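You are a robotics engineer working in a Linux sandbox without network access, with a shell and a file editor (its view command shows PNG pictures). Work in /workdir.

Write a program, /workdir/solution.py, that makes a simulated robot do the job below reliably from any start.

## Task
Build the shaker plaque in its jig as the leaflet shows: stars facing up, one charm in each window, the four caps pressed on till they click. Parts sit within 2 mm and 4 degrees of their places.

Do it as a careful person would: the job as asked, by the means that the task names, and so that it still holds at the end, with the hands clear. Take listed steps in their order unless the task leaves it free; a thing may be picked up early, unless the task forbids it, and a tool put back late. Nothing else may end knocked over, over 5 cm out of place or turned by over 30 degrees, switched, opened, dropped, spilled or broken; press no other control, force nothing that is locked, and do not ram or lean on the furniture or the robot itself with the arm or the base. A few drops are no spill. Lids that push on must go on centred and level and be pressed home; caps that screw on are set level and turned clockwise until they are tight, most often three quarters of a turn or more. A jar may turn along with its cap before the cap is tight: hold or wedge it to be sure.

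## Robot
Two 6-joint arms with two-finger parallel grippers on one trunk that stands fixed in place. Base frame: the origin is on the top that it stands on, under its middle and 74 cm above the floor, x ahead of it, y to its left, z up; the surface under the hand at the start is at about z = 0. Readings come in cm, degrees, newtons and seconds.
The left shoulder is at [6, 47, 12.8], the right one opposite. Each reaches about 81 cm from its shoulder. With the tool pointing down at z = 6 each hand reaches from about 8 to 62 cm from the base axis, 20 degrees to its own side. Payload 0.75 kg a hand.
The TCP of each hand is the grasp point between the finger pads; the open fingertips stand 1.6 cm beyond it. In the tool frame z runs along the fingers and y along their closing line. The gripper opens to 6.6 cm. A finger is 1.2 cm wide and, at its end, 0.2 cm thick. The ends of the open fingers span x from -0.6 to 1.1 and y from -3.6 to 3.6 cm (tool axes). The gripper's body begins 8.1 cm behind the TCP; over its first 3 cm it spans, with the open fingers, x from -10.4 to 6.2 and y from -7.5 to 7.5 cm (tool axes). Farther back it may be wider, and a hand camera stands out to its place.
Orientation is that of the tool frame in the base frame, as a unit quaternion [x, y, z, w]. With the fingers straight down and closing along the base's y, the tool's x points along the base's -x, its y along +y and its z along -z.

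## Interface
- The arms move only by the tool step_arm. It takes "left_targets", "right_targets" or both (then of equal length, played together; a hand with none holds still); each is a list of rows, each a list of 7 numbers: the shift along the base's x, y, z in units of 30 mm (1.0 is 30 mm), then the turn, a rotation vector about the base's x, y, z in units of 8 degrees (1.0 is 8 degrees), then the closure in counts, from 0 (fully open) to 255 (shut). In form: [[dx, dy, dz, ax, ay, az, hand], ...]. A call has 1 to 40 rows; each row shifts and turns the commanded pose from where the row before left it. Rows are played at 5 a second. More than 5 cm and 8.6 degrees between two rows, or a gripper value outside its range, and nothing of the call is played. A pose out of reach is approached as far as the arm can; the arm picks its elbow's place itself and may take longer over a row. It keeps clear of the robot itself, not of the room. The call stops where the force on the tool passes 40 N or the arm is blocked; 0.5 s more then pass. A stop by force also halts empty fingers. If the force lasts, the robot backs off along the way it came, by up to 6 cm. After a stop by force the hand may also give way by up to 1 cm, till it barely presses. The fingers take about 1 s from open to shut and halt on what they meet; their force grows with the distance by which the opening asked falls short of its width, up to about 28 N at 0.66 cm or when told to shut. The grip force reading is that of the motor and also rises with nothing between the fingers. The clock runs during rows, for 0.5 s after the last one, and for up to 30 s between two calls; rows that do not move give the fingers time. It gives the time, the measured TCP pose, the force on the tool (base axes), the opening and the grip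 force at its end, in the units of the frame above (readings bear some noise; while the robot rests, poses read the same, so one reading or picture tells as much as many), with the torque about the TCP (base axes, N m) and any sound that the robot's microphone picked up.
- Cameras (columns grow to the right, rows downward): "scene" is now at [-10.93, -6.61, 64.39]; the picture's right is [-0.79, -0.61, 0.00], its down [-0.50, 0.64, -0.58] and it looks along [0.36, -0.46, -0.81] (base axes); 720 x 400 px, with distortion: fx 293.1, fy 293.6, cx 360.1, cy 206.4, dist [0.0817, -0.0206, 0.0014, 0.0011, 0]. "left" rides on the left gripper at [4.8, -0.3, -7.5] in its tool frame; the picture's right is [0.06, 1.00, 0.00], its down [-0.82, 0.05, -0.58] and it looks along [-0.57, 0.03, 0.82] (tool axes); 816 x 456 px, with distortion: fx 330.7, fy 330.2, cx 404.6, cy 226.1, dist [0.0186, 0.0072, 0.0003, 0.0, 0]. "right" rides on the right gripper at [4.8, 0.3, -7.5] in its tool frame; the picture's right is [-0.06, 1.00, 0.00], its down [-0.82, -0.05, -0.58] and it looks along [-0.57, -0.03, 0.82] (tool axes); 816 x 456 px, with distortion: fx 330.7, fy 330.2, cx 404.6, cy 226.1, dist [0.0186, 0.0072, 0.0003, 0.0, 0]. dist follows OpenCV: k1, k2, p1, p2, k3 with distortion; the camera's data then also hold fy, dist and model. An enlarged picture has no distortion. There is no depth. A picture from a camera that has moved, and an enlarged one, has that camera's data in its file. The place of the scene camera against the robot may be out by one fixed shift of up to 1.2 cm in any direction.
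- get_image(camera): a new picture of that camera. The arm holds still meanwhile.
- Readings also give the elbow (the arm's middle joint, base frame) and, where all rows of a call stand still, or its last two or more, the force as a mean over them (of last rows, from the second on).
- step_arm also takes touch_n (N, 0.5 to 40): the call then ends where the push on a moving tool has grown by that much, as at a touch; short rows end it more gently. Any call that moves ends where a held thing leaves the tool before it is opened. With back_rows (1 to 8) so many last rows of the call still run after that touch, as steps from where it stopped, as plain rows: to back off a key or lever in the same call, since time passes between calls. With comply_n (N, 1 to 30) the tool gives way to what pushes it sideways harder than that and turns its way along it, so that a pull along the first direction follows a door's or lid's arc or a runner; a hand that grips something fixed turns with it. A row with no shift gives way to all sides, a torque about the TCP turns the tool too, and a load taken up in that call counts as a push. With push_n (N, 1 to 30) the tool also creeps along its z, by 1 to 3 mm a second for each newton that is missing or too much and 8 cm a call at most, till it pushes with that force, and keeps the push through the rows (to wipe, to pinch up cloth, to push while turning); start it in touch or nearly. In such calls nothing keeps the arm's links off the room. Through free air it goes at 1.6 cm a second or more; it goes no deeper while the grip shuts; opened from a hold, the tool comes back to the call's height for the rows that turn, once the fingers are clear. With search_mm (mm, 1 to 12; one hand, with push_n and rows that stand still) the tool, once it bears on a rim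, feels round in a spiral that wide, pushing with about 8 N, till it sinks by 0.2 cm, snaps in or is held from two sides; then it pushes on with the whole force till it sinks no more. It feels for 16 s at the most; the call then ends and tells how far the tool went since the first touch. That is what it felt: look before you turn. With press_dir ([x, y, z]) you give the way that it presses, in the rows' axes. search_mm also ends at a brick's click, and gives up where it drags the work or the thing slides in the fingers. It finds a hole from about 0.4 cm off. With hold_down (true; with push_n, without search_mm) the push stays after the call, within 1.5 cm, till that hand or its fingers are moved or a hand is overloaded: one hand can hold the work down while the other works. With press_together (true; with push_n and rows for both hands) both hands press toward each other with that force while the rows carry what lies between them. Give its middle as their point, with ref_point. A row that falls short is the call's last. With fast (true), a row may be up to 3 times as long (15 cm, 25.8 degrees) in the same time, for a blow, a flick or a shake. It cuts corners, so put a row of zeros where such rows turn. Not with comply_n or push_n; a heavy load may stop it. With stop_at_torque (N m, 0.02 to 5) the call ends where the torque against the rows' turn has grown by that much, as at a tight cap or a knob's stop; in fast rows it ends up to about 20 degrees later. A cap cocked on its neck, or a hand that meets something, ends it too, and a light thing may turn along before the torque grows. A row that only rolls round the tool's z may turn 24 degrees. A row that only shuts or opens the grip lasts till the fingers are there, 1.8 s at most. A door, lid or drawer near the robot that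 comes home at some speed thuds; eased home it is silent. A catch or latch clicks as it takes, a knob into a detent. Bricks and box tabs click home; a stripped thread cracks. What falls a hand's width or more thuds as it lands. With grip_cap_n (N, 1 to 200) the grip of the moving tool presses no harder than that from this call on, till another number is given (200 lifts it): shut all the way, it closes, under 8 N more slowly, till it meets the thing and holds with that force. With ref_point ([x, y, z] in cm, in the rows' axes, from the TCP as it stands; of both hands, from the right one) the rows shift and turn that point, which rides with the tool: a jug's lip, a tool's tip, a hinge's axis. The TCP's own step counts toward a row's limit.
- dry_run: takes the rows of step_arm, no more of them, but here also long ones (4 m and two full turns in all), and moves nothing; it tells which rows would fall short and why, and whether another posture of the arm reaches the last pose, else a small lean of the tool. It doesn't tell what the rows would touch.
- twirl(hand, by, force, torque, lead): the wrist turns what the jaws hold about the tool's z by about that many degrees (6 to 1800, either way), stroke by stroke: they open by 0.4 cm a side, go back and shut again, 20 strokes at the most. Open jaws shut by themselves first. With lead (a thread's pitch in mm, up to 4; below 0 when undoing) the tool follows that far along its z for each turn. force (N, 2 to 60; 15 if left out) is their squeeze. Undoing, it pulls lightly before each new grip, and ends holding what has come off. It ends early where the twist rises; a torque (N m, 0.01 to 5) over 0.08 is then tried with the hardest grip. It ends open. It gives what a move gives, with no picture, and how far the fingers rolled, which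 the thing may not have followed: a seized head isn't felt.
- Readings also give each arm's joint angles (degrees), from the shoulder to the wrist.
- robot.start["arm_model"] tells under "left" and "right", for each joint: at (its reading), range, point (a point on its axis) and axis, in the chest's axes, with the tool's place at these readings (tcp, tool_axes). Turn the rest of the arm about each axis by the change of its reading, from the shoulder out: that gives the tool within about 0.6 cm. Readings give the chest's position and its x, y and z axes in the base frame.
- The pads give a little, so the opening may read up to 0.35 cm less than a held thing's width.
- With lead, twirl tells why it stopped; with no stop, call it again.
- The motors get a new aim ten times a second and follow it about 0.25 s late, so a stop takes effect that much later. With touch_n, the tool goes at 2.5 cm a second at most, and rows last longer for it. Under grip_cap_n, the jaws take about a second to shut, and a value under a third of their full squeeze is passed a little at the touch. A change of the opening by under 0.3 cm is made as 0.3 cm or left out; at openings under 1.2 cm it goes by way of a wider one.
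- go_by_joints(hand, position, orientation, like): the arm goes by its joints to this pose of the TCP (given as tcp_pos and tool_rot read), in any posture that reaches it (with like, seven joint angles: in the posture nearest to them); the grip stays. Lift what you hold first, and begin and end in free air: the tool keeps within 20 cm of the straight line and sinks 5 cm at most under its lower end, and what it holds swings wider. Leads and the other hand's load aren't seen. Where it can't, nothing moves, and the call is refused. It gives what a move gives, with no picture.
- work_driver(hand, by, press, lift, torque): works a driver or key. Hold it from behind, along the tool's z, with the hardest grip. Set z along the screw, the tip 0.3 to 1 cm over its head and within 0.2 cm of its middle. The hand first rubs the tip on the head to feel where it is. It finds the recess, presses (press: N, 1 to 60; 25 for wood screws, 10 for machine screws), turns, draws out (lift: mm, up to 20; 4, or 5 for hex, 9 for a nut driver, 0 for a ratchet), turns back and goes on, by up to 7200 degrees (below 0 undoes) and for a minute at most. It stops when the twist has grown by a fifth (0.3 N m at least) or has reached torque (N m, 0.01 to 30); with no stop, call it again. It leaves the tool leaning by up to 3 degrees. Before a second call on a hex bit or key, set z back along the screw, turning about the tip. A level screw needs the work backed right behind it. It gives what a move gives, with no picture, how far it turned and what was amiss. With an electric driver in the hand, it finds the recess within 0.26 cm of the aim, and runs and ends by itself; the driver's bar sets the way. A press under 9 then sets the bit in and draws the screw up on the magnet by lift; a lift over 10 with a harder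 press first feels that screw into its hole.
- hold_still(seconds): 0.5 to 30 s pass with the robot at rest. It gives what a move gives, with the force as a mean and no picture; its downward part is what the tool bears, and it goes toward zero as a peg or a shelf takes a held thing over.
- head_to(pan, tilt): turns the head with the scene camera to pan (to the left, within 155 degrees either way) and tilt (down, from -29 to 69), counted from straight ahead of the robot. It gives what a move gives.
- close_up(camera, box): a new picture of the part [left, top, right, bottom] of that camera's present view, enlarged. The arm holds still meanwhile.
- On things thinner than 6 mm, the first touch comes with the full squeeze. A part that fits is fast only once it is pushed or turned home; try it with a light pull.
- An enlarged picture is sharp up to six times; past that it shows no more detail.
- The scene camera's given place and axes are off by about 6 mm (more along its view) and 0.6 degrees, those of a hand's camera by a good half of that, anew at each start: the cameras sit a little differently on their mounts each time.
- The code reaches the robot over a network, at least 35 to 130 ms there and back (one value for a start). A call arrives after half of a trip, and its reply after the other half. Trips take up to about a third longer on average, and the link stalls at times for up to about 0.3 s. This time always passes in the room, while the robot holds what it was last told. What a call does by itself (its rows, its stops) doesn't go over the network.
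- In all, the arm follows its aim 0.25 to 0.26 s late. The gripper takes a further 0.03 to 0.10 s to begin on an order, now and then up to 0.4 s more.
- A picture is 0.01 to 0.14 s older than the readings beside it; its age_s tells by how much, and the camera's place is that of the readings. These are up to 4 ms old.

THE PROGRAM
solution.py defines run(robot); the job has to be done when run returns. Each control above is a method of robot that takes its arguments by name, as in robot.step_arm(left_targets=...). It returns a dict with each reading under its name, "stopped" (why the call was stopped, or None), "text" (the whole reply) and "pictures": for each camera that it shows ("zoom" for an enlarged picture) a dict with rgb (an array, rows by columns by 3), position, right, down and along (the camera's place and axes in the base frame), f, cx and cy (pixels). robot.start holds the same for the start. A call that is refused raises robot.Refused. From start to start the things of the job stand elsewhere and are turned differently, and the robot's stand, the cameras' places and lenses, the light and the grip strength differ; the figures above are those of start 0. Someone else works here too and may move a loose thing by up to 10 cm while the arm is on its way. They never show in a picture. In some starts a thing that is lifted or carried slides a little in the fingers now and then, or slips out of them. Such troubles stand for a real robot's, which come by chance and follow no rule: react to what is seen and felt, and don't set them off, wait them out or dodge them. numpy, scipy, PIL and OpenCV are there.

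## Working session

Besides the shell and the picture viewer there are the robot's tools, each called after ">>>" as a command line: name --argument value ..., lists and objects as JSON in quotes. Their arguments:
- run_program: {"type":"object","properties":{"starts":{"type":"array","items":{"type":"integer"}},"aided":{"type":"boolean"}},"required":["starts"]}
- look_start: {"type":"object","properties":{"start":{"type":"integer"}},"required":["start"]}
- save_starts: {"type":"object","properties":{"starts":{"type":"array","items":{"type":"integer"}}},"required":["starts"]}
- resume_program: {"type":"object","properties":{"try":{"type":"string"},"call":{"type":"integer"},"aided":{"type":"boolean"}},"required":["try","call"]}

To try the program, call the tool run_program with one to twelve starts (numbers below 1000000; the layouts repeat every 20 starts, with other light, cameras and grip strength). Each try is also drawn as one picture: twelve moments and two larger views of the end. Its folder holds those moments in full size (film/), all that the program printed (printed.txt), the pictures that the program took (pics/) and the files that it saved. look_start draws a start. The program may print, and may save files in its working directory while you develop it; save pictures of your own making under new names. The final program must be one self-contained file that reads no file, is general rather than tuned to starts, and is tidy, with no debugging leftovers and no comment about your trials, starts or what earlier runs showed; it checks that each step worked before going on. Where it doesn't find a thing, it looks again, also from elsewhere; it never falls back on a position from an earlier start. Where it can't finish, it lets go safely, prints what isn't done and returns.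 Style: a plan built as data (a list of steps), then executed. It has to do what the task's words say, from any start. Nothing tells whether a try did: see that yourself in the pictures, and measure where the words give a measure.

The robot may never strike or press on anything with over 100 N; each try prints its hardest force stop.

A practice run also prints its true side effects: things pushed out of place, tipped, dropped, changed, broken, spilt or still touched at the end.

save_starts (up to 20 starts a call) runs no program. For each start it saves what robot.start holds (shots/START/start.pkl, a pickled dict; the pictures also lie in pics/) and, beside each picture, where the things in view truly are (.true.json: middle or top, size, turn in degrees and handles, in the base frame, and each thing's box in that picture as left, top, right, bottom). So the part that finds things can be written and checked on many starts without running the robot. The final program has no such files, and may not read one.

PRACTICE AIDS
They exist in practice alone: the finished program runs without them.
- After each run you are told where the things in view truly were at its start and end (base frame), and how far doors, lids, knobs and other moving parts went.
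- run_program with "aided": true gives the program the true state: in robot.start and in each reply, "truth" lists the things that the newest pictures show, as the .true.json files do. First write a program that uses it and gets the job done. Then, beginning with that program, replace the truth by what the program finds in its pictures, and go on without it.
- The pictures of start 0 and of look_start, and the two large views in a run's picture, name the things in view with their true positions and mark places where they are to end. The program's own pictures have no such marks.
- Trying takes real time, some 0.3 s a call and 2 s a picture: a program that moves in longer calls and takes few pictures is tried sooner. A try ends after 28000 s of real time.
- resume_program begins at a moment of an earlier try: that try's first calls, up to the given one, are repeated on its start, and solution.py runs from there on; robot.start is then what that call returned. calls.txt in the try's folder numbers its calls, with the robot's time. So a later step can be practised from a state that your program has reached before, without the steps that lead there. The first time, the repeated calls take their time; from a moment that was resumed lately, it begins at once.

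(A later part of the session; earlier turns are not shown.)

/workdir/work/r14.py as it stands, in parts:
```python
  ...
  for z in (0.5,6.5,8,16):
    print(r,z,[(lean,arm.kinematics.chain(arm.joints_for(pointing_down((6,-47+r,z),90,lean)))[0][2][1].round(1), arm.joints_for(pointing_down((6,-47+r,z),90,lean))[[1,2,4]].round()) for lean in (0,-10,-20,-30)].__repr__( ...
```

>>> run_program --starts '[1104,1105,1106,1112]' --aided true

```text
start 1104: the program ran to its end; ended at 661 s after 383 calls; force stops 0; side effects: none; picture: runs/047_start1104/film.png
truly, at the start (base frame, cm): starry backing board middle [38.9, -23.2, 1.6], turned -90.0 degrees; thick spacer frame middle [20.9, -43.7, 1.9], turned -90.0 degrees; clear pane middle [29.0, -43.2, 1.6], turned -90.0 degrees; teal front frame middle [38.9, -43.7, 1.6], turned -90.0 degrees; yellow star charm middle [19.0, -19.3, 0.5], turned 57.0 degrees; red heart charm middle [30.0, -9.3, 0.5], turned -120.0 degrees; pink disc charm middle [41.4, -2.7, 0.5], turned 47.0 degrees; brass press cap middle [32.5, -1.8, 0.7], turned 172.0 degrees; brass press cap middle [37.4, -9.3, 0.7], turned 152.0 degrees; brass press cap middle [21.0, -13.7, 0.7], turned -74.0 degrees; brass press cap middle [14.8, -34.9, 0.7], turned -104.0 degrees; keeper bar middle [38.9, 49.8, 0.5], turned -90.0 degrees; orange dotty washi roll middle [29.9, 44.3, 0.8], turned 127.0 degrees; teal dotty washi roll middle [29.9, 52.3, 0.8], turned -122.0 degrees; washi stand leaflet middle [58.3, 29.8, 13.3], turned -90.0 degrees; iron stand base middle [28.9, 29.8, 5.1], turned -90.0 degrees
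truly, at the end (base frame, cm): starry backing board middle [28.0, -23.1, 2.2], turned -90.0 degrees; thick spacer frame middle [28.0, -23.1, 2.8], turned -90.0 degrees; clear pane middle [29.0, -43.2, 1.6], turned -90.0 degrees; teal front frame middle [38.9, -43.7, 1.6], turned -90.0 degrees; yellow star charm middle [28.0, -19.1, 2.8], turned 43.0 degrees; red heart charm middle [30.0, -9.3, 0.5], turned -120.0 degrees; pink disc charm middle [41.4, -2.7, 0.5], turned 47.0 degrees; brass press cap middle [32.5, -1.8, 0.7], turned 172.0 degrees; brass press cap middle [37.4, -9.3, 0.7], turned 152.0 degrees; brass press cap middle [21.0, -13.7, 0.7], turned -74.0 degrees; brass press cap middle [14.8, -34.9, 0.7], turned -104.0 degrees; keeper bar middle [38.9, 49.8, 0.5], turned -90.0 degrees; orange dotty washi roll middle [29.9, 44.3, 0.8], turned 127.0 degrees; teal dotty washi roll middle [29.9, 52.3, 0.8], turned -122.0 degrees; green dotty washi roll middle [21.9, 44.3, 0.8], turned -159.0 degrees; washi stand leaflet middle [58.3, 29.8, 13.3], turned -90.0 degrees
Setback: the fingers do not get down beside the star charm
Setback: the fingers do not get down beside the star charm
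Setback: the fingers do not get down beside the star charm
The star charm lies in its window, 0.1 cm off the middle and turned by 11 degrees.
The plaque is built.

start 1105: the program ran to its end; ended at 378 s after 227 calls; force stops 0; side effects: none; picture: runs/047_start1105/film.png
truly, at the start (base frame, cm): starry backing board middle [39.2, -23.2, 1.6], turned -83.0 degrees; thick spacer frame middle [20.9, -43.8, 1.9], turned -90.0 degrees; clear pane middle [29.8, -44.2, 1.6], turned -93.0 degrees; teal front frame middle [39.7, -44.2, 1.6], turned -92.0 degrees; yellow star charm middle [38.7, -11.0, 0.5], turned -28.0 degrees; red heart charm middle [19.0, -4.4, 0.5], turned -120.0 degrees; pink disc charm middle [15.0, -32.1, 0.5], turned -120.0 degrees; brass press cap middle [19.7, -24.0, 0.7], turned 117.0 degrees; brass press cap middle [13.4, -16.1, 0.7], turned -62.0 degrees; brass press cap middle [33.6, -11.0, 0.7], turned -50.0 degrees; brass press cap middle [25.2, 1.9, 0.7], turned -76.0 degrees; keeper bar middle [38.9, 49.7, 0.5], turned -90.0 degrees; orange dotty washi roll middle [29.9, 44.3, 0.8], turned 127.0 degrees; washi stand leaflet middle [58.3, 29.8, 13.3], turned -90.0 degrees; iron stand base middle [28.9, 29.7, 5.1], turned -90.0 degrees; wooden spindle middle [39.9, 20.8, 3.7], turned 90.0 degrees
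truly, at the end (base frame, cm): starry backing board middle [27.8, -23.3, 2.2], turned -90.0 degrees; thick spacer frame middle [27.8, -23.4, 2.8], turned -90.0 degrees; clear pane middle [29.8, -44.2, 1.6], turned -93.0 degrees; teal front frame middle [39.7, -44.2, 1.6], turned -92.0 degrees; yellow star charm middle [27.8, -19.4, 2.8], turned -35.0 degrees; red heart charm middle [19.0, -4.4, 0.5], turned -120.0 degrees; pink disc charm middle [15.0, -32.1, 0.5], turned -120.0 degrees; brass press cap middle [19.7, -24.0, 0.7], turned 117.0 degrees; brass press cap middle [13.4, -16.1, 0.7], turned -62.0 degrees; brass press cap middle [33.6, -11.0, 0.7], turned -50.0 degrees; brass press cap middle [25.2, 1.9, 0.7], turned -76.0 degrees; keeper bar middle [38.9, 49.7, 0.5], turned -90.0 degrees; orange dotty washi roll middle [29.9, 44.3, 0.8], turned 127.0 degrees; teal dotty washi roll middle [29.9, 52.2, 0.8], turned -122.0 degrees; green dotty washi roll middle [21.9, 44.3, 0.8], turned -159.0 degrees; washi stand leaflet middle [58.3, 29.8, 13.3], turned -90.0 degrees
Setback: the fingers do not get down beside the star charm
Setback: the fingers do not get down beside the star charm
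Setback: the fingers do not get down beside the star charm
The star charm lies in its window, 0.1 cm off the middle and turned by 17 degrees.
The plaque is built.

start 1106: the program ran to its end; ended at 415 s after 241 calls; force stops 0; side effects: none; picture: runs/047_start1106/film.png
truly, at the start (base frame, cm): starry backing board middle [38.0, -24.1, 1.6], turned -92.0 degrees; thick spacer frame middle [20.9, -43.8, 1.9], turned -90.0 degrees; clear pane middle [29.9, -44.1, 1.6], turned -86.0 degrees; teal front frame middle [39.4, -43.7, 1.6], turned -96.0 degrees; yellow star charm middle [30.7, -6.3, 0.5], turned 8.0 degrees; red heart charm middle [9.8, -5.6, 0.5], turned -93.0 degrees; pink disc charm middle [6.9, -19.9, 0.5], turned -178.0 degrees; brass press cap middle [36.9, -11.7, 0.7], turned 146.0 degrees; brass press cap middle [24.2, -2.4, 0.7], turned 5.0 degrees; brass press cap middle [16.1, 10.5, 0.7], turned -34.0 degrees; brass press cap middle [15.3, -23.8, 0.7], turned -18.0 degrees; keeper bar middle [38.9, 49.7, 0.5], turned -90.0 degrees; orange dotty washi roll middle [29.9, 44.3, 0.8], turned 127.0 degrees; teal dotty washi roll middle [29.9, 52.2, 0.8], turned -122.0 degrees; washi stand leaflet middle [58.3, 29.8, 13.3], turned -90.0 degrees; green dotty washi roll middle [21.9, 44.3, 0.8], turned -159.0 degrees
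truly, at the end (base frame, cm): starry backing board middle [27.8, -23.3, 2.2], turned -90.0 degrees; thick spacer frame middle [27.8, -23.3, 2.8], turned -90.0 degrees; clear pane middle [29.9, -44.1, 1.6], turned -86.0 degrees; teal front frame middle [39.4, -43.7, 1.6], turned -96.0 degrees; yellow star charm middle [27.9, -19.2, 2.8], turned -28.0 degrees; red heart charm middle [9.8, -5.6, 0.5], turned -93.0 degrees; pink disc charm middle [6.9, -19.9, 0.5], turned -178.0 degrees; brass press cap middle [36.9, -11.7, 0.7], turned 146.0 degrees; brass press cap middle [24.2, -2.4, 0.7], turned 5.0 degrees; brass press cap middle [16.1, 10.5, 0.7], turned -34.0 degrees; brass press cap middle [15.3, -23.8, 0.7], turned -18.0 degrees; keeper bar middle [38.9, 49.7, 0.5], turned -90.0 degrees; orange dotty washi roll middle [29.9, 44.3, 0.8], turned 127.0 degrees; teal dotty washi roll middle [29.9, 52.2, 0.8], turned -122.0 degrees; washi stand leaflet middle [58.3, 29.8, 13.3], turned -90.0 degrees; green dotty washi roll middle [21.9, 44.3, 0.8], turned -159.0 degrees
Setback: the starry board did not go over the posts
Setback: the fingers do not get down beside the star charm
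Setback: the fingers do not get down beside the star charm
Setback: the fingers do not get down beside the star charm
The star charm lies in its window, 0.1 cm off the middle and turned by 11 degrees.
The plaque is built.

start 1112: the program ran to its end; ended at 422 s after 247 calls; force stops 0; side effects: none; picture: runs/047_start1112/film.png
truly, at the start (base frame, cm): starry backing board middle [43.9, -23.2, 1.6], turned -90.0 degrees; thick spacer frame middle [25.9, -43.7, 1.9], turned -90.0 degrees; clear pane middle [35.0, -43.2, 1.6], turned -83.0 degrees; teal front frame middle [43.3, -43.5, 1.6], turned -85.0 degrees; yellow star charm middle [19.1, 3.5, 0.5], turned -112.0 degrees; red heart charm middle [34.1, -9.3, 0.5], turned -86.0 degrees; pink disc charm middle [25.3, -25.9, 0.5], turned 93.0 degrees; brass press cap middle [39.9, -7.2, 0.7], turned 122.0 degrees; brass press cap middle [46.5, -2.7, 0.7], turned 31.0 degrees; brass press cap middle [20.2, -7.1, 0.7], turned 30.0 degrees; brass press cap middle [41.1, -11.7, 0.7], turned 1.0 degrees; orange dotty washi roll middle [34.9, 44.3, 0.8], turned 127.0 degrees; keeper bar middle [43.9, 49.8, 0.5], turned -90.0 degrees; teal dotty washi roll middle [34.9, 52.3, 0.8], turned -122.0 degrees; green dotty washi roll middle [26.9, 44.3, 0.8], turned -159.0 degrees; iron stand base middle [33.9, 29.8, 5.1], turned -90.0 degrees
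truly, at the end (base frame, cm): starry backing board middle [32.8, -23.4, 2.2], turned -90.0 degrees; thick spacer frame middle [32.9, -23.4, 2.8], turned -90.0 degrees; clear pane middle [35.0, -43.2, 1.6], turned -83.0 degrees; teal front frame middle [43.3, -43.5, 1.6], turned -85.0 degrees; yellow star charm middle [33.0, -19.4, 2.8], turned -132.0 degrees; red heart charm middle [34.1, -9.3, 0.5], turned -86.0 degrees; pink disc charm middle [25.3, -25.9, 0.5], turned 93.0 degrees; brass press cap middle [39.9, -7.2, 0.7], turned 122.0 degrees; brass press cap middle [46.5, -2.7, 0.7], turned 31.0 degrees; brass press cap middle [20.2, -7.1, 0.7], turned 30.0 degrees; brass press cap middle [41.1, -11.7, 0.7], turned 1.0 degrees; orange dotty washi roll middle [34.9, 44.3, 0.8], turned 127.0 degrees; keeper bar middle [43.9, 49.8, 0.5], turned -90.0 degrees; teal dotty washi roll middle [34.9, 52.3, 0.8], turned -122.0 degrees; green dotty washi roll middle [26.9, 44.3, 0.8], turned -159.0 degrees; iron stand base middle [33.9, 29.8, 5.1], turned -90.0 degrees
Setback: the arm stopped: stopped in row 11 (right hand): the held thing left the tool; the commanded pose is now the measured one
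Setback: the fingers do not get down beside the star charm
Setback: the fingers do not get down beside the star charm
Setback: the fingers do not get down beside the star charm
The star charm lies in its window, 0.0 cm off the middle and turned by 30 degrees.
The plaque is built.
```

```bash
cd /workdir && for r in runs/047_*; do echo $r; grep -h "centred\|laid\|ASKEW\|placed\|hook\|SETBACK\|cost (np\|clash 0$" $r/notes.txt | sed 's/(array//; s/, {.tilt.: 0})//; s/np.float64//' | cut -c1-95 | awk '/ASKEW/{f=1} f||/centred|laid/' | head -14; done; grep -B9 "SETBACK the fingers do not" runs/047_start1106/notes.txt | grep -v "measure\|seated" | cut -c1-100 | head -24; grep -B5 "did not go over" runs/047_start1106/notes.txt | cut -c1-120
```

```text
runs/047_start1104
54 96s centred [ 0.03  0.03  0.37 -0.1   0.14  0.04] [0.9 0.5 1.6]
59 104s laid [ 0.05  0.02 -0.01 -0.27  0.14 -0.07]
92 154s centred [ 0.    0.07  0.22  0.04  0.02 -0.05] [0. 1. 2.]
97 161s laid [ 0.03  0.08 -0.06  0.05  0.05  0.06]
114 191s ASKEW star charm [ -0.21   0.19  -0.     0.02  -0.02 -21.38]
130 210s placed [ -0.21   0.15   0.07   0.02   0.05 -21.17] ([ 27.7, -18.9,   2.8])
130 210s hook 280 [-0.19  1.07  0.83] [ 0.03 -0.18  0.  ] [ 27.47 -18.04   3.48  27.31 -17.15  
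151 247s placed [ -0.18   0.22   0.13   0.05   0.04 -21.33] ([ 27.7, -19. ,   2.8])
151 247s hook 280 [-0.19  1.07  0.77] [ 0.04 -0.24  0.  ] [ 27.49 -18.27   3.49  27.33 -17.38  
169 276s placed [ -0.19   0.23   0.11   0.05   0.04 -21.19] ([ 27.7, -19. ,   2.8])
169 276s hook 280 [-0.19  1.06  0.79] [ 0.05 -0.26  0.  ] [ 27.47 -18.32   3.5   27.32 -17.43  
187 306s placed [ -0.    -0.24   0.1    0.03   0.05 -17.83] ([ 27.9, -19.5,   2.8])
187 306s hook 100 [ 0.21 -1.21  0.8 ] [-0.04  0.23  0.  ] [ 27.99 -20.7    3.08  27.84 -19.81  
203 336s placed [  0.01  -0.26   0.02  -0.04   0.07 -18.12] ([ 27.9, -19.3,   2.8])
runs/047_start1105
51 86s centred [ 0.06  0.09  0.43  0.   -0.03 -0.23] [0.6 0.8 1.2]
56 95s laid [ 0.05  0.05  0.01 -0.15  0.18 -0.25]
89 144s centred [ 0.04  0.05  0.24 -0.14  0.35  0.13] [-0.4  1.5  1.9]
94 152s laid [-0.04 -0.02 -0.05  0.08  0.04 -0.01]
108 173s ASKEW star charm [  0.01  -0.07   0.     0.01  -0.02 -16.94]
134 215s placed [  0.04  -0.04   0.04   0.07   0.02 -17.04] ([ 28. , -19.1,   2.8])
135 215s grip 51.79 0.00 2.23 cost (np.True_, (-62.07191723559464)) clash 0.34
145 234s ASKEW star charm [ -0.03  -0.12   0.     0.01  -0.02 -17.72]
170 272s placed [ -0.06  -0.13   0.07   0.09   0.02 -17.33] ([ 27.8, -19.4,   2.8])
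171 272s grip 51.64 0.00 2.23 cost (np.True_, (-109.39839624496892)) clash 0.32
179 289s SETBACK the fingers do not get down beside the star charm
186 297s placed [ -0.08  -0.11   0.15   0.1   -0.01 -17.29] ([ 27.8, -19.4,   2.8])
187 297s grip -35.31 0.00 2.25 cost (np.False_, (-177.32141137459672)) clash 0.24
200 330s SETBACK the fingers do not get down beside the star charm
runs/047_start1106
92 161s centred [ 0.09  0.02  0.5  -0.14  0.06 -0.05] [-0.4  0.3  1.6]
97 170s laid [ 0.06 -0.03 -0.01 -0.14  0.1  -0.21]
131 220s centred [ 0.02  0.08  0.25  0.22 -0.51  0.01] [-0.2  0.2  1.1]
136 228s laid [ 0.03  0.03 -0.11 -0.03  0.12  0.08]
152 253s ASKEW star charm [ 0.18 -0.13  0.    0.02  0.   -9.52]
172 285s placed [  0.16  -0.13   0.06  -0.04   0.17 -10.03] ([ 28.2, -19.3,   2.8])
173 285s grip 115.94 0.00 2.26 cost (np.True_, (12.674301510823227)) clash 0.32
180 302s SETBACK the fingers do not get down beside the star charm
187 311s placed [ 0.2  -0.1   0.08  0.03  0.14 -9.7 ] ([ 28.1, -19.3,   2.8])
188 311s grip -15.78 0.00 2.26 cost (np.False_, (-31.95815459862831)) clash 0.29
197 331s SETBACK the fingers do not get down beside the star charm
204 340s placed [ 0.21 -0.09  0.07  0.03  0.13 -9.62] ([ 28.1, -19.4,   2.8])
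205 340s grip 116.33 0.00 2.26 cost (np.False_, (929.4560291797636)) clash 0.30
215 366s SETBACK the fingers do not get down beside the star charm
runs/047_start1112
51 82s centred [ 0.07  0.05  0.72  0.17  0.08 -0.27] [-0.6  0.6  1.6]
56 90s laid [-0.02  0.05 -0.02 -0.06  0.01 -0.3 ]
88 136s centred [ 0.11  0.06  0.25 -0.12  0.24  0.  ] [2.1 1.  0.5]
93 144s laid [ 0.1   0.04 -0.07  0.03  0.07 -0.07]
108 168s ASKEW star charm [  0.02  -0.04   0.     0.03  -0.02 -26.6 ]
124 189s placed [  0.04  -0.06   0.06   0.05   0.05 -27.32] ([ 33.1, -19.3,   2.8])
125 189s grip 95.39 0.00 2.28 cost (np.True_, (64.28666310725617)) clash 0.31
136 215s ASKEW star charm [ 0.05  0.06  0.   -0.03  0.02 29.69]
151 237s SETBACK the arm stopped: stopped in row 11 (right hand): the held thing left the tool;
158 245s placed [ 0.23  0.    0.07  0.02  0.08 29.61] ([ 33.2, -19.3,   2.8])
159 245s grip -18.40 0.00 2.32 cost (np.False_, (-72.59555286069082)) clash 0.28
168 266s SETBACK the fingers do not get down beside the star charm
175 275s placed [ 0.22 -0.01  0.09  0.04  0.09 29.65] ([ 33.2, -19.4,   2.8])
176 275s grip 23.61 0.00 2.31 cost (np.False_, (-78.48068006324576)) clash 0.27
166 277s in hand star charm [0.97] [ 0.01 -0.   -0.02  0.04 -0.    0.06] 2.21
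167 279s at window [ 0.02  0.02  0.72 -0.1  -0.    0.01] [-0.3 -0.4  0.6]
172 285s placed [  0.16  -0.13   0.06  -0.04   0.17 -10.03] (array([ 28.2, -19.3,   2.8]), {'tilt': 
173 285s grip 115.94 0.00 2.26 cost (np.True_, np.float64(12.674301510823227)) clash 0.32
178 297s    try [ 0.03  0.04  0.08  0.25 -0.64 -0.09] 0.03
179 300s    try [-0.02 -0.02 -0.05 -0.05 -0.05 -0.2 ] 0.02
180 302s SETBACK the fingers do not get down beside the star charm
--
184 307s grip 44.27 0.00 2.25 cost (False, np.float64(6.291158447700667)) clash 0.40
187 311s placed [ 0.2  -0.1   0.08  0.03  0.14 -9.7 ] (array([ 28.1, -19.3,   2.8]), {'tilt': 0})
188 311s grip -15.78 0.00 2.26 cost (np.False_, np.float64(-31.95815459862831)) clash 0.29
193 321s    try [-0.01  0.   -0.07  0.83 -0.15 -0.04] 0.01
194 324s    try [ 0.1  -0.04 -0.01 -0.07  0.09  0.06] 0.11
195 328s    try [-0.04 -0.05 -0.09 -0.17  0.22 -0.05] 0.04
197 331s SETBACK the fingers do not get down beside the star charm
--
204 340s placed [ 0.21 -0.09  0.07  0.03  0.13 -9.62] (array([ 28.1, -19.4,   2.8]), {'tilt': 0})
205 340s grip 116.33 0.00 2.26 cost (np.False_, np.float64(929.4560291797636)) clash 0.30
210 350s    try [-0.05  0.12 -0.04  0.6  -0.73 -0.05] 0.13
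211 353s    try [ 0.1  -0.05  0.06 -0.27 -0.18  0.01] 0.11
212 357s    try [ 0.04 -0.12 -0.04 -0.18  0.17 -0.14] 0.12
213 360s    try [-0.01  0.09 -0.1  -0.15  0.01  0.11] 0.11
214 363s    try [ 0.01 -0.03  0.03  0.24 -0.24  0.1 ] 0.03
215 366s SETBACK the fingers do not get down beside the star charm
43 73s    try [-0.05  0.11  0.12  0.29 -0.1   0.1 ] 0.12
44 76s    try [ 0.08 -0.03  0.09  0.05 -0.02 -0.14] 0.10
45 80s    try [-0.02  0.06 -0.01 -0.12 -0.01 -0.15] 0.07
47 80s in hand starry board [0.96] [-0.04  0.03 -0.16  0.57 -0.16 -0.27] 4.90
48 82s entered 0.44 [ 0.01  0.13  0.08  0.64 -0.48 -0.43] [-2.5 -2.3 11.3]
48 82s SETBACK the starry board did not go over the posts
```

```bash
cd /workdir && ls -la . src work | head -120 && wc -l src/*.py && cat build.sh final.sh
```

```text
.:
total 140
drwxr-xr-x   8 agent agent  4096 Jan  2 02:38 .
drwxr-xr-x  22 root  root   4096 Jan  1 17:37 ..
-rwxr-xr-x   1 agent agent   336 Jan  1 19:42 build.sh
-rwxr-xr-x   1 agent agent  1204 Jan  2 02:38 final.sh
drwxr-xr-x   2 agent agent  4096 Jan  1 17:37 pics
drwxr-xr-x 163 agent agent  4096 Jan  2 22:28 runs
drwxr-xr-x  22 agent agent  4096 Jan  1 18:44 shots
-rw-r--r--   1 agent agent 99152 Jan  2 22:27 solution.py
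drwxr-xr-x   2 agent agent  4096 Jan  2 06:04 src
drwxr-xr-x   3 agent agent  4096 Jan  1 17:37 start0
drwxr-xr-x  12 agent agent  4096 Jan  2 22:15 work

src:
total 108
drwxr-xr-x 2 agent agent  4096 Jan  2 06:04 .
drwxr-xr-x 8 agent agent  4096 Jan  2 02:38 ..
-rw-r--r-- 1 agent agent 11995 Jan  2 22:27 1_geometry.py
-rw-r--r-- 1 agent agent 17721 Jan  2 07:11 2_vision.py
-rw-r--r-- 1 agent agent 18082 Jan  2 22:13 3_arm.py
-rw-r--r-- 1 agent agent 47110 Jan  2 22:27 4_job.py

work:
total 238116
drwxr-xr-x 12 agent agent      4096 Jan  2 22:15 .
drwxr-xr-x  8 agent agent      4096 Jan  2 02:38 ..
-rw-r--r--  1 agent agent    461090 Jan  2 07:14 a.png
-rw-r--r--  1 agent agent      1935 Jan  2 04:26 a.txt
-rw-r--r--  1 agent agent       764 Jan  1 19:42 aid.py
-rw-r--r--  1 agent agent       641 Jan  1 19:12 an1.py
-rw-r--r--  1 agent agent       641 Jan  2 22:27 askew.py
-rw-r--r--  1 agent agent   1548564 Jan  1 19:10 b.png
-rw-r--r--  1 agent agent      1070 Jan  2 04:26 b.txt
-rw-r--r--  1 agent agent       311 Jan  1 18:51 c2.py
-rw-r--r--  1 agent agent      2415 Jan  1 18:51 c3.py
-rw-r--r--  1 agent agent      2033 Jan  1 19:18 c4.py
-rw-r--r--  1 agent agent      2315 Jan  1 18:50 calib.py
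-rw-r--r--  1 agent agent      1381 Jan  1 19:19 col.py
-rw-r--r--  1 agent agent        20 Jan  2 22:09 cut.py
-rw-r--r--  1 agent agent      3601 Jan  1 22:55 dev.py
-rw-r--r--  1 agent agent       982 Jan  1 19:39 draw.py
-rw-r--r--  1 agent agent      3222 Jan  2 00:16 e1.py
-rw-r--r--  1 agent agent       665 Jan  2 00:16 e2.py
-rw-r--r--  1 agent agent      5963 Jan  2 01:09 e24.py
-rw-r--r--  1 agent agent      1452 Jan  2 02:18 e25.py
-rw-r--r--  1 agent agent      1855 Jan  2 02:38 e26.py
-rw-r--r--  1 agent agent       309 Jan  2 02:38 e27.py
-rw-r--r--  1 agent agent      1026 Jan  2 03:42 e28.py
-rw-r--r--  1 agent agent      4222 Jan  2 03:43 e29.py
-rw-r--r--  1 agent agent      3830 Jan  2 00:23 e3.py
-rw-r--r--  1 agent agent     10612 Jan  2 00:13 entered.txt
-rw-r--r--  1 agent agent       525 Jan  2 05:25 exp.py
-rw-r--r--  1 agent agent       514 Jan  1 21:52 f1.py
-rw-r--r--  1 agent agent       664 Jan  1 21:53 f2.py
-rw-r--r--  1 agent agent     84749 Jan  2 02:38 final_026.py
-rw-r--r--  1 agent agent     88522 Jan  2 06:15 final_038.py
-rw-r--r--  1 agent agent     90358 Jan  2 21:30 final_043.py
-rw-r--r--  1 agent agent      1524 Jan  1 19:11 fing.py
-rw-r--r--  1 agent agent      2046 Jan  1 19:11 fing2.py
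-rw-r--r--  1 agent agent      2680 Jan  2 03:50 inject.py
-rw-r--r--  1 agent agent        76 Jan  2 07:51 inject.txt
-rw-r--r--  1 agent agent      1641 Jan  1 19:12 kin.txt
-rw-r--r--  1 agent agent      3167 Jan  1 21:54 lib.py
-rw-r--r--  1 agent agent       389 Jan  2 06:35 m1.py
-rw-r--r--  1 agent agent 229539468 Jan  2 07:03 meas.pkl
-rwxr-xr-x  1 agent agent       337 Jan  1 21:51 n.sh
-rw-r--r--  1 agent agent      5845 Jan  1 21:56 o0.txt
-rw-r--r--  1 agent agent     11776 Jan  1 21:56 o1.txt
-rw-r--r--  1 agent agent      1307 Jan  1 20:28 probe.py
-rw-r--r--  1 agent agent        15 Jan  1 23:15 probe1.py
-rw-r--r--  1 agent agent       363 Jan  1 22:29 q1.py
-rw-r--r--  1 agent agent      1860 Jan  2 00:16 q10.py
-rw-r--r--  1 agent agent     16884 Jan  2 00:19 q10a.txt
-rw-r--r--  1 agent agent     21127 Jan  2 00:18 q10b.txt
-rw-r--r--  1 agent agent       694 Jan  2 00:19 q11.py
-rw-r--r--  1 agent agent       564 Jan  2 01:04 q12.py
-rw-r--r--  1 agent agent       685 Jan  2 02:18 q13.py
-rw-r--r--  1 agent agent       355 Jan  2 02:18 q14.py
-rw-r--r--  1 agent agent       572 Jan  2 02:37 q15.py
-rw-r--r--  1 agent agent       470 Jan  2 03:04 q16.py
-rw-r--r--  1 agent agent      1350 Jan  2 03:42 q17.py
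-rw-r--r--  1 agent agent       613 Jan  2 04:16 q18.py
-rw-r--r--  1 agent agent       879 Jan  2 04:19 q19.py
-rw-r--r--  1 agent agent       948 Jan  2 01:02 q2.py
-rw-r--r--  1 agent agent      2330 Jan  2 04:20 q20.py
-rw-r--r--  1 agent agent      1915 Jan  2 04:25 q21.py
-rw-r--r--  1 agent agent       503 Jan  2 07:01 q22.py
-rw-r--r--  1 agent agent      1099 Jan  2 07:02 q23.py
-rw-r--r--  1 agent agent       976 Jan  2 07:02 q24.py
-rw-r--r--  1 agent agent      1954 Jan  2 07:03 q25.py
-rw-r--r--  1 agent agent      1074 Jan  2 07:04 q26.py
-rw-r--r--  1 agent agent       981 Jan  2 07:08 q27.py
-rw-r--r--  1 agent agent       621 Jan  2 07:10 q28.py
-rw-r--r--  1 agent agent      2221 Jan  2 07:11 q29.py
-rw-r--r--  1 agent agent       775 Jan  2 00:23 q3.py
-rw-r--r--  1 agent agent      1140 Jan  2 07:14 q30.py
-rw-r--r--  1 agent agent       978 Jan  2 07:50 q31.py
-rw-r--r--  1 agent agent       727 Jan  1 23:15 q4.py
-rw-r--r--  1 agent agent       388 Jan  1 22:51 q5.py
-rw-r--r--  1 agent agent       868 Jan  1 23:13 q6.py
-rw-r--r--  1 agent agent       627 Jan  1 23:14 q6b.py
-rw-r--r--  1 agent agent       947 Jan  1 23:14 q7.py
-rw-r--r--  1 agent agent      1121 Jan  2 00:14 q8.py
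-rw-r--r--  1 agent agent      7869 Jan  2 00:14 q8.txt
-rw-r--r--  1 agent agent       782 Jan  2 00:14 q9.py
-rw-r--r--  1 agent agent     37623 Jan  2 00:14 q9.txt
-rw-r--r--  1 agent agent       703 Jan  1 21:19 r1.py
-rw-r--r--  1 agent agent       813 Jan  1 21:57 r10.py
-rw-r--r--  1 agent agent       343 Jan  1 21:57 r11.py
-rw-r--r--  1 agent agent      1412 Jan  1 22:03 r12.py
-rw-r--r--  1 agent agent       589 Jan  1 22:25 r13.py
-rw-r--r--  1 agent agent       378 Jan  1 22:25 r14.py
-rw-r--r--  1 agent agent       221 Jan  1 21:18 r2.py
-rw-r--r--  1 agent agent      1432 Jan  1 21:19 r3.py
-rw-r--r--  1 agent agent      1621 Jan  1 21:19 r4.py
-rw-r--r--  1 agent agent      1507 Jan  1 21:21 r5.py
-rw-r--r--  1 agent agent      1015 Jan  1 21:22 r6.py
-rw-r--r--  1 agent agent       599 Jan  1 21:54 r7.py
-rw-r--r--  1 agent agent      1112 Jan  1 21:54 r8.py
  314 src/1_geometry.py
  362 src/2_vision.py
  347 src/3_arm.py
  928 src/4_job.py
 1951 total
#!/bin/bash
# usage: build.sh [trailers...]
cd /workdir
python - "$@" <<'PY'
import sys,glob
s='\n\n'.join(open(f).read().rstrip('\n')+'\n' for f in sorted(glob.glob('src/[0-9]_*.py')))
for t in sys.argv[1:]: s+=open('work/'+t+'.py').read()
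open('solution.py','w').write(s); compile(s,'s','exec'); print(len(s.splitlines()),'lines')
PY
#!/bin/bash
cd /workdir
python - <<'PY'
import glob,re,ast,collections
s='\n\n'.join(open(f).read().rstrip('\n')+'\n' for f in sorted(glob.glob('src/[0-9]_*.py')))
s=''.join(l for l in s.splitlines(True) if not re.match(r'\s*(if .*: )?note\(',l))
assert 'note(' not in s and 'truth' not in s
open('solution.py','w').write(s); t=ast.parse(s); print(len(s.splitlines()),'lines')
for i,l in enumerate(s.splitlines(),1):
    if len(l)>120: print('long',i,len(l))
words=collections.Counter(re.findall(r'[A-Za-z_]\w*',s))
names=set()
for n in ast.walk(t):
    if isinstance(n,(ast.FunctionDef,ast.ClassDef)): names.add(n.name)
    if isinstance(n,ast.Name) and isinstance(n.ctx,ast.Store): names.add(n.id)
    if isinstance(n,ast.Attribute) and isinstance(n.ctx,ast.Store): names.add(n.attr)
print('used once:',[n for n in names if words[n]==1])
for f in ast.walk(t):
    if isinstance(f,ast.FunctionDef):
        st={n.id for n in ast.walk(f) if isinstance(n,ast.Name) and isinstance(n.ctx,ast.Store)}|{a.arg for a in f.args.args}
        ld={n.id for n in ast.walk(f) if isinstance(n,ast.Name) and isinstance(n.ctx,ast.Load)}
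        if st-ld-{'_','self'}: print('unused local',f.name,st-ld-{'_','self'})
PY
```

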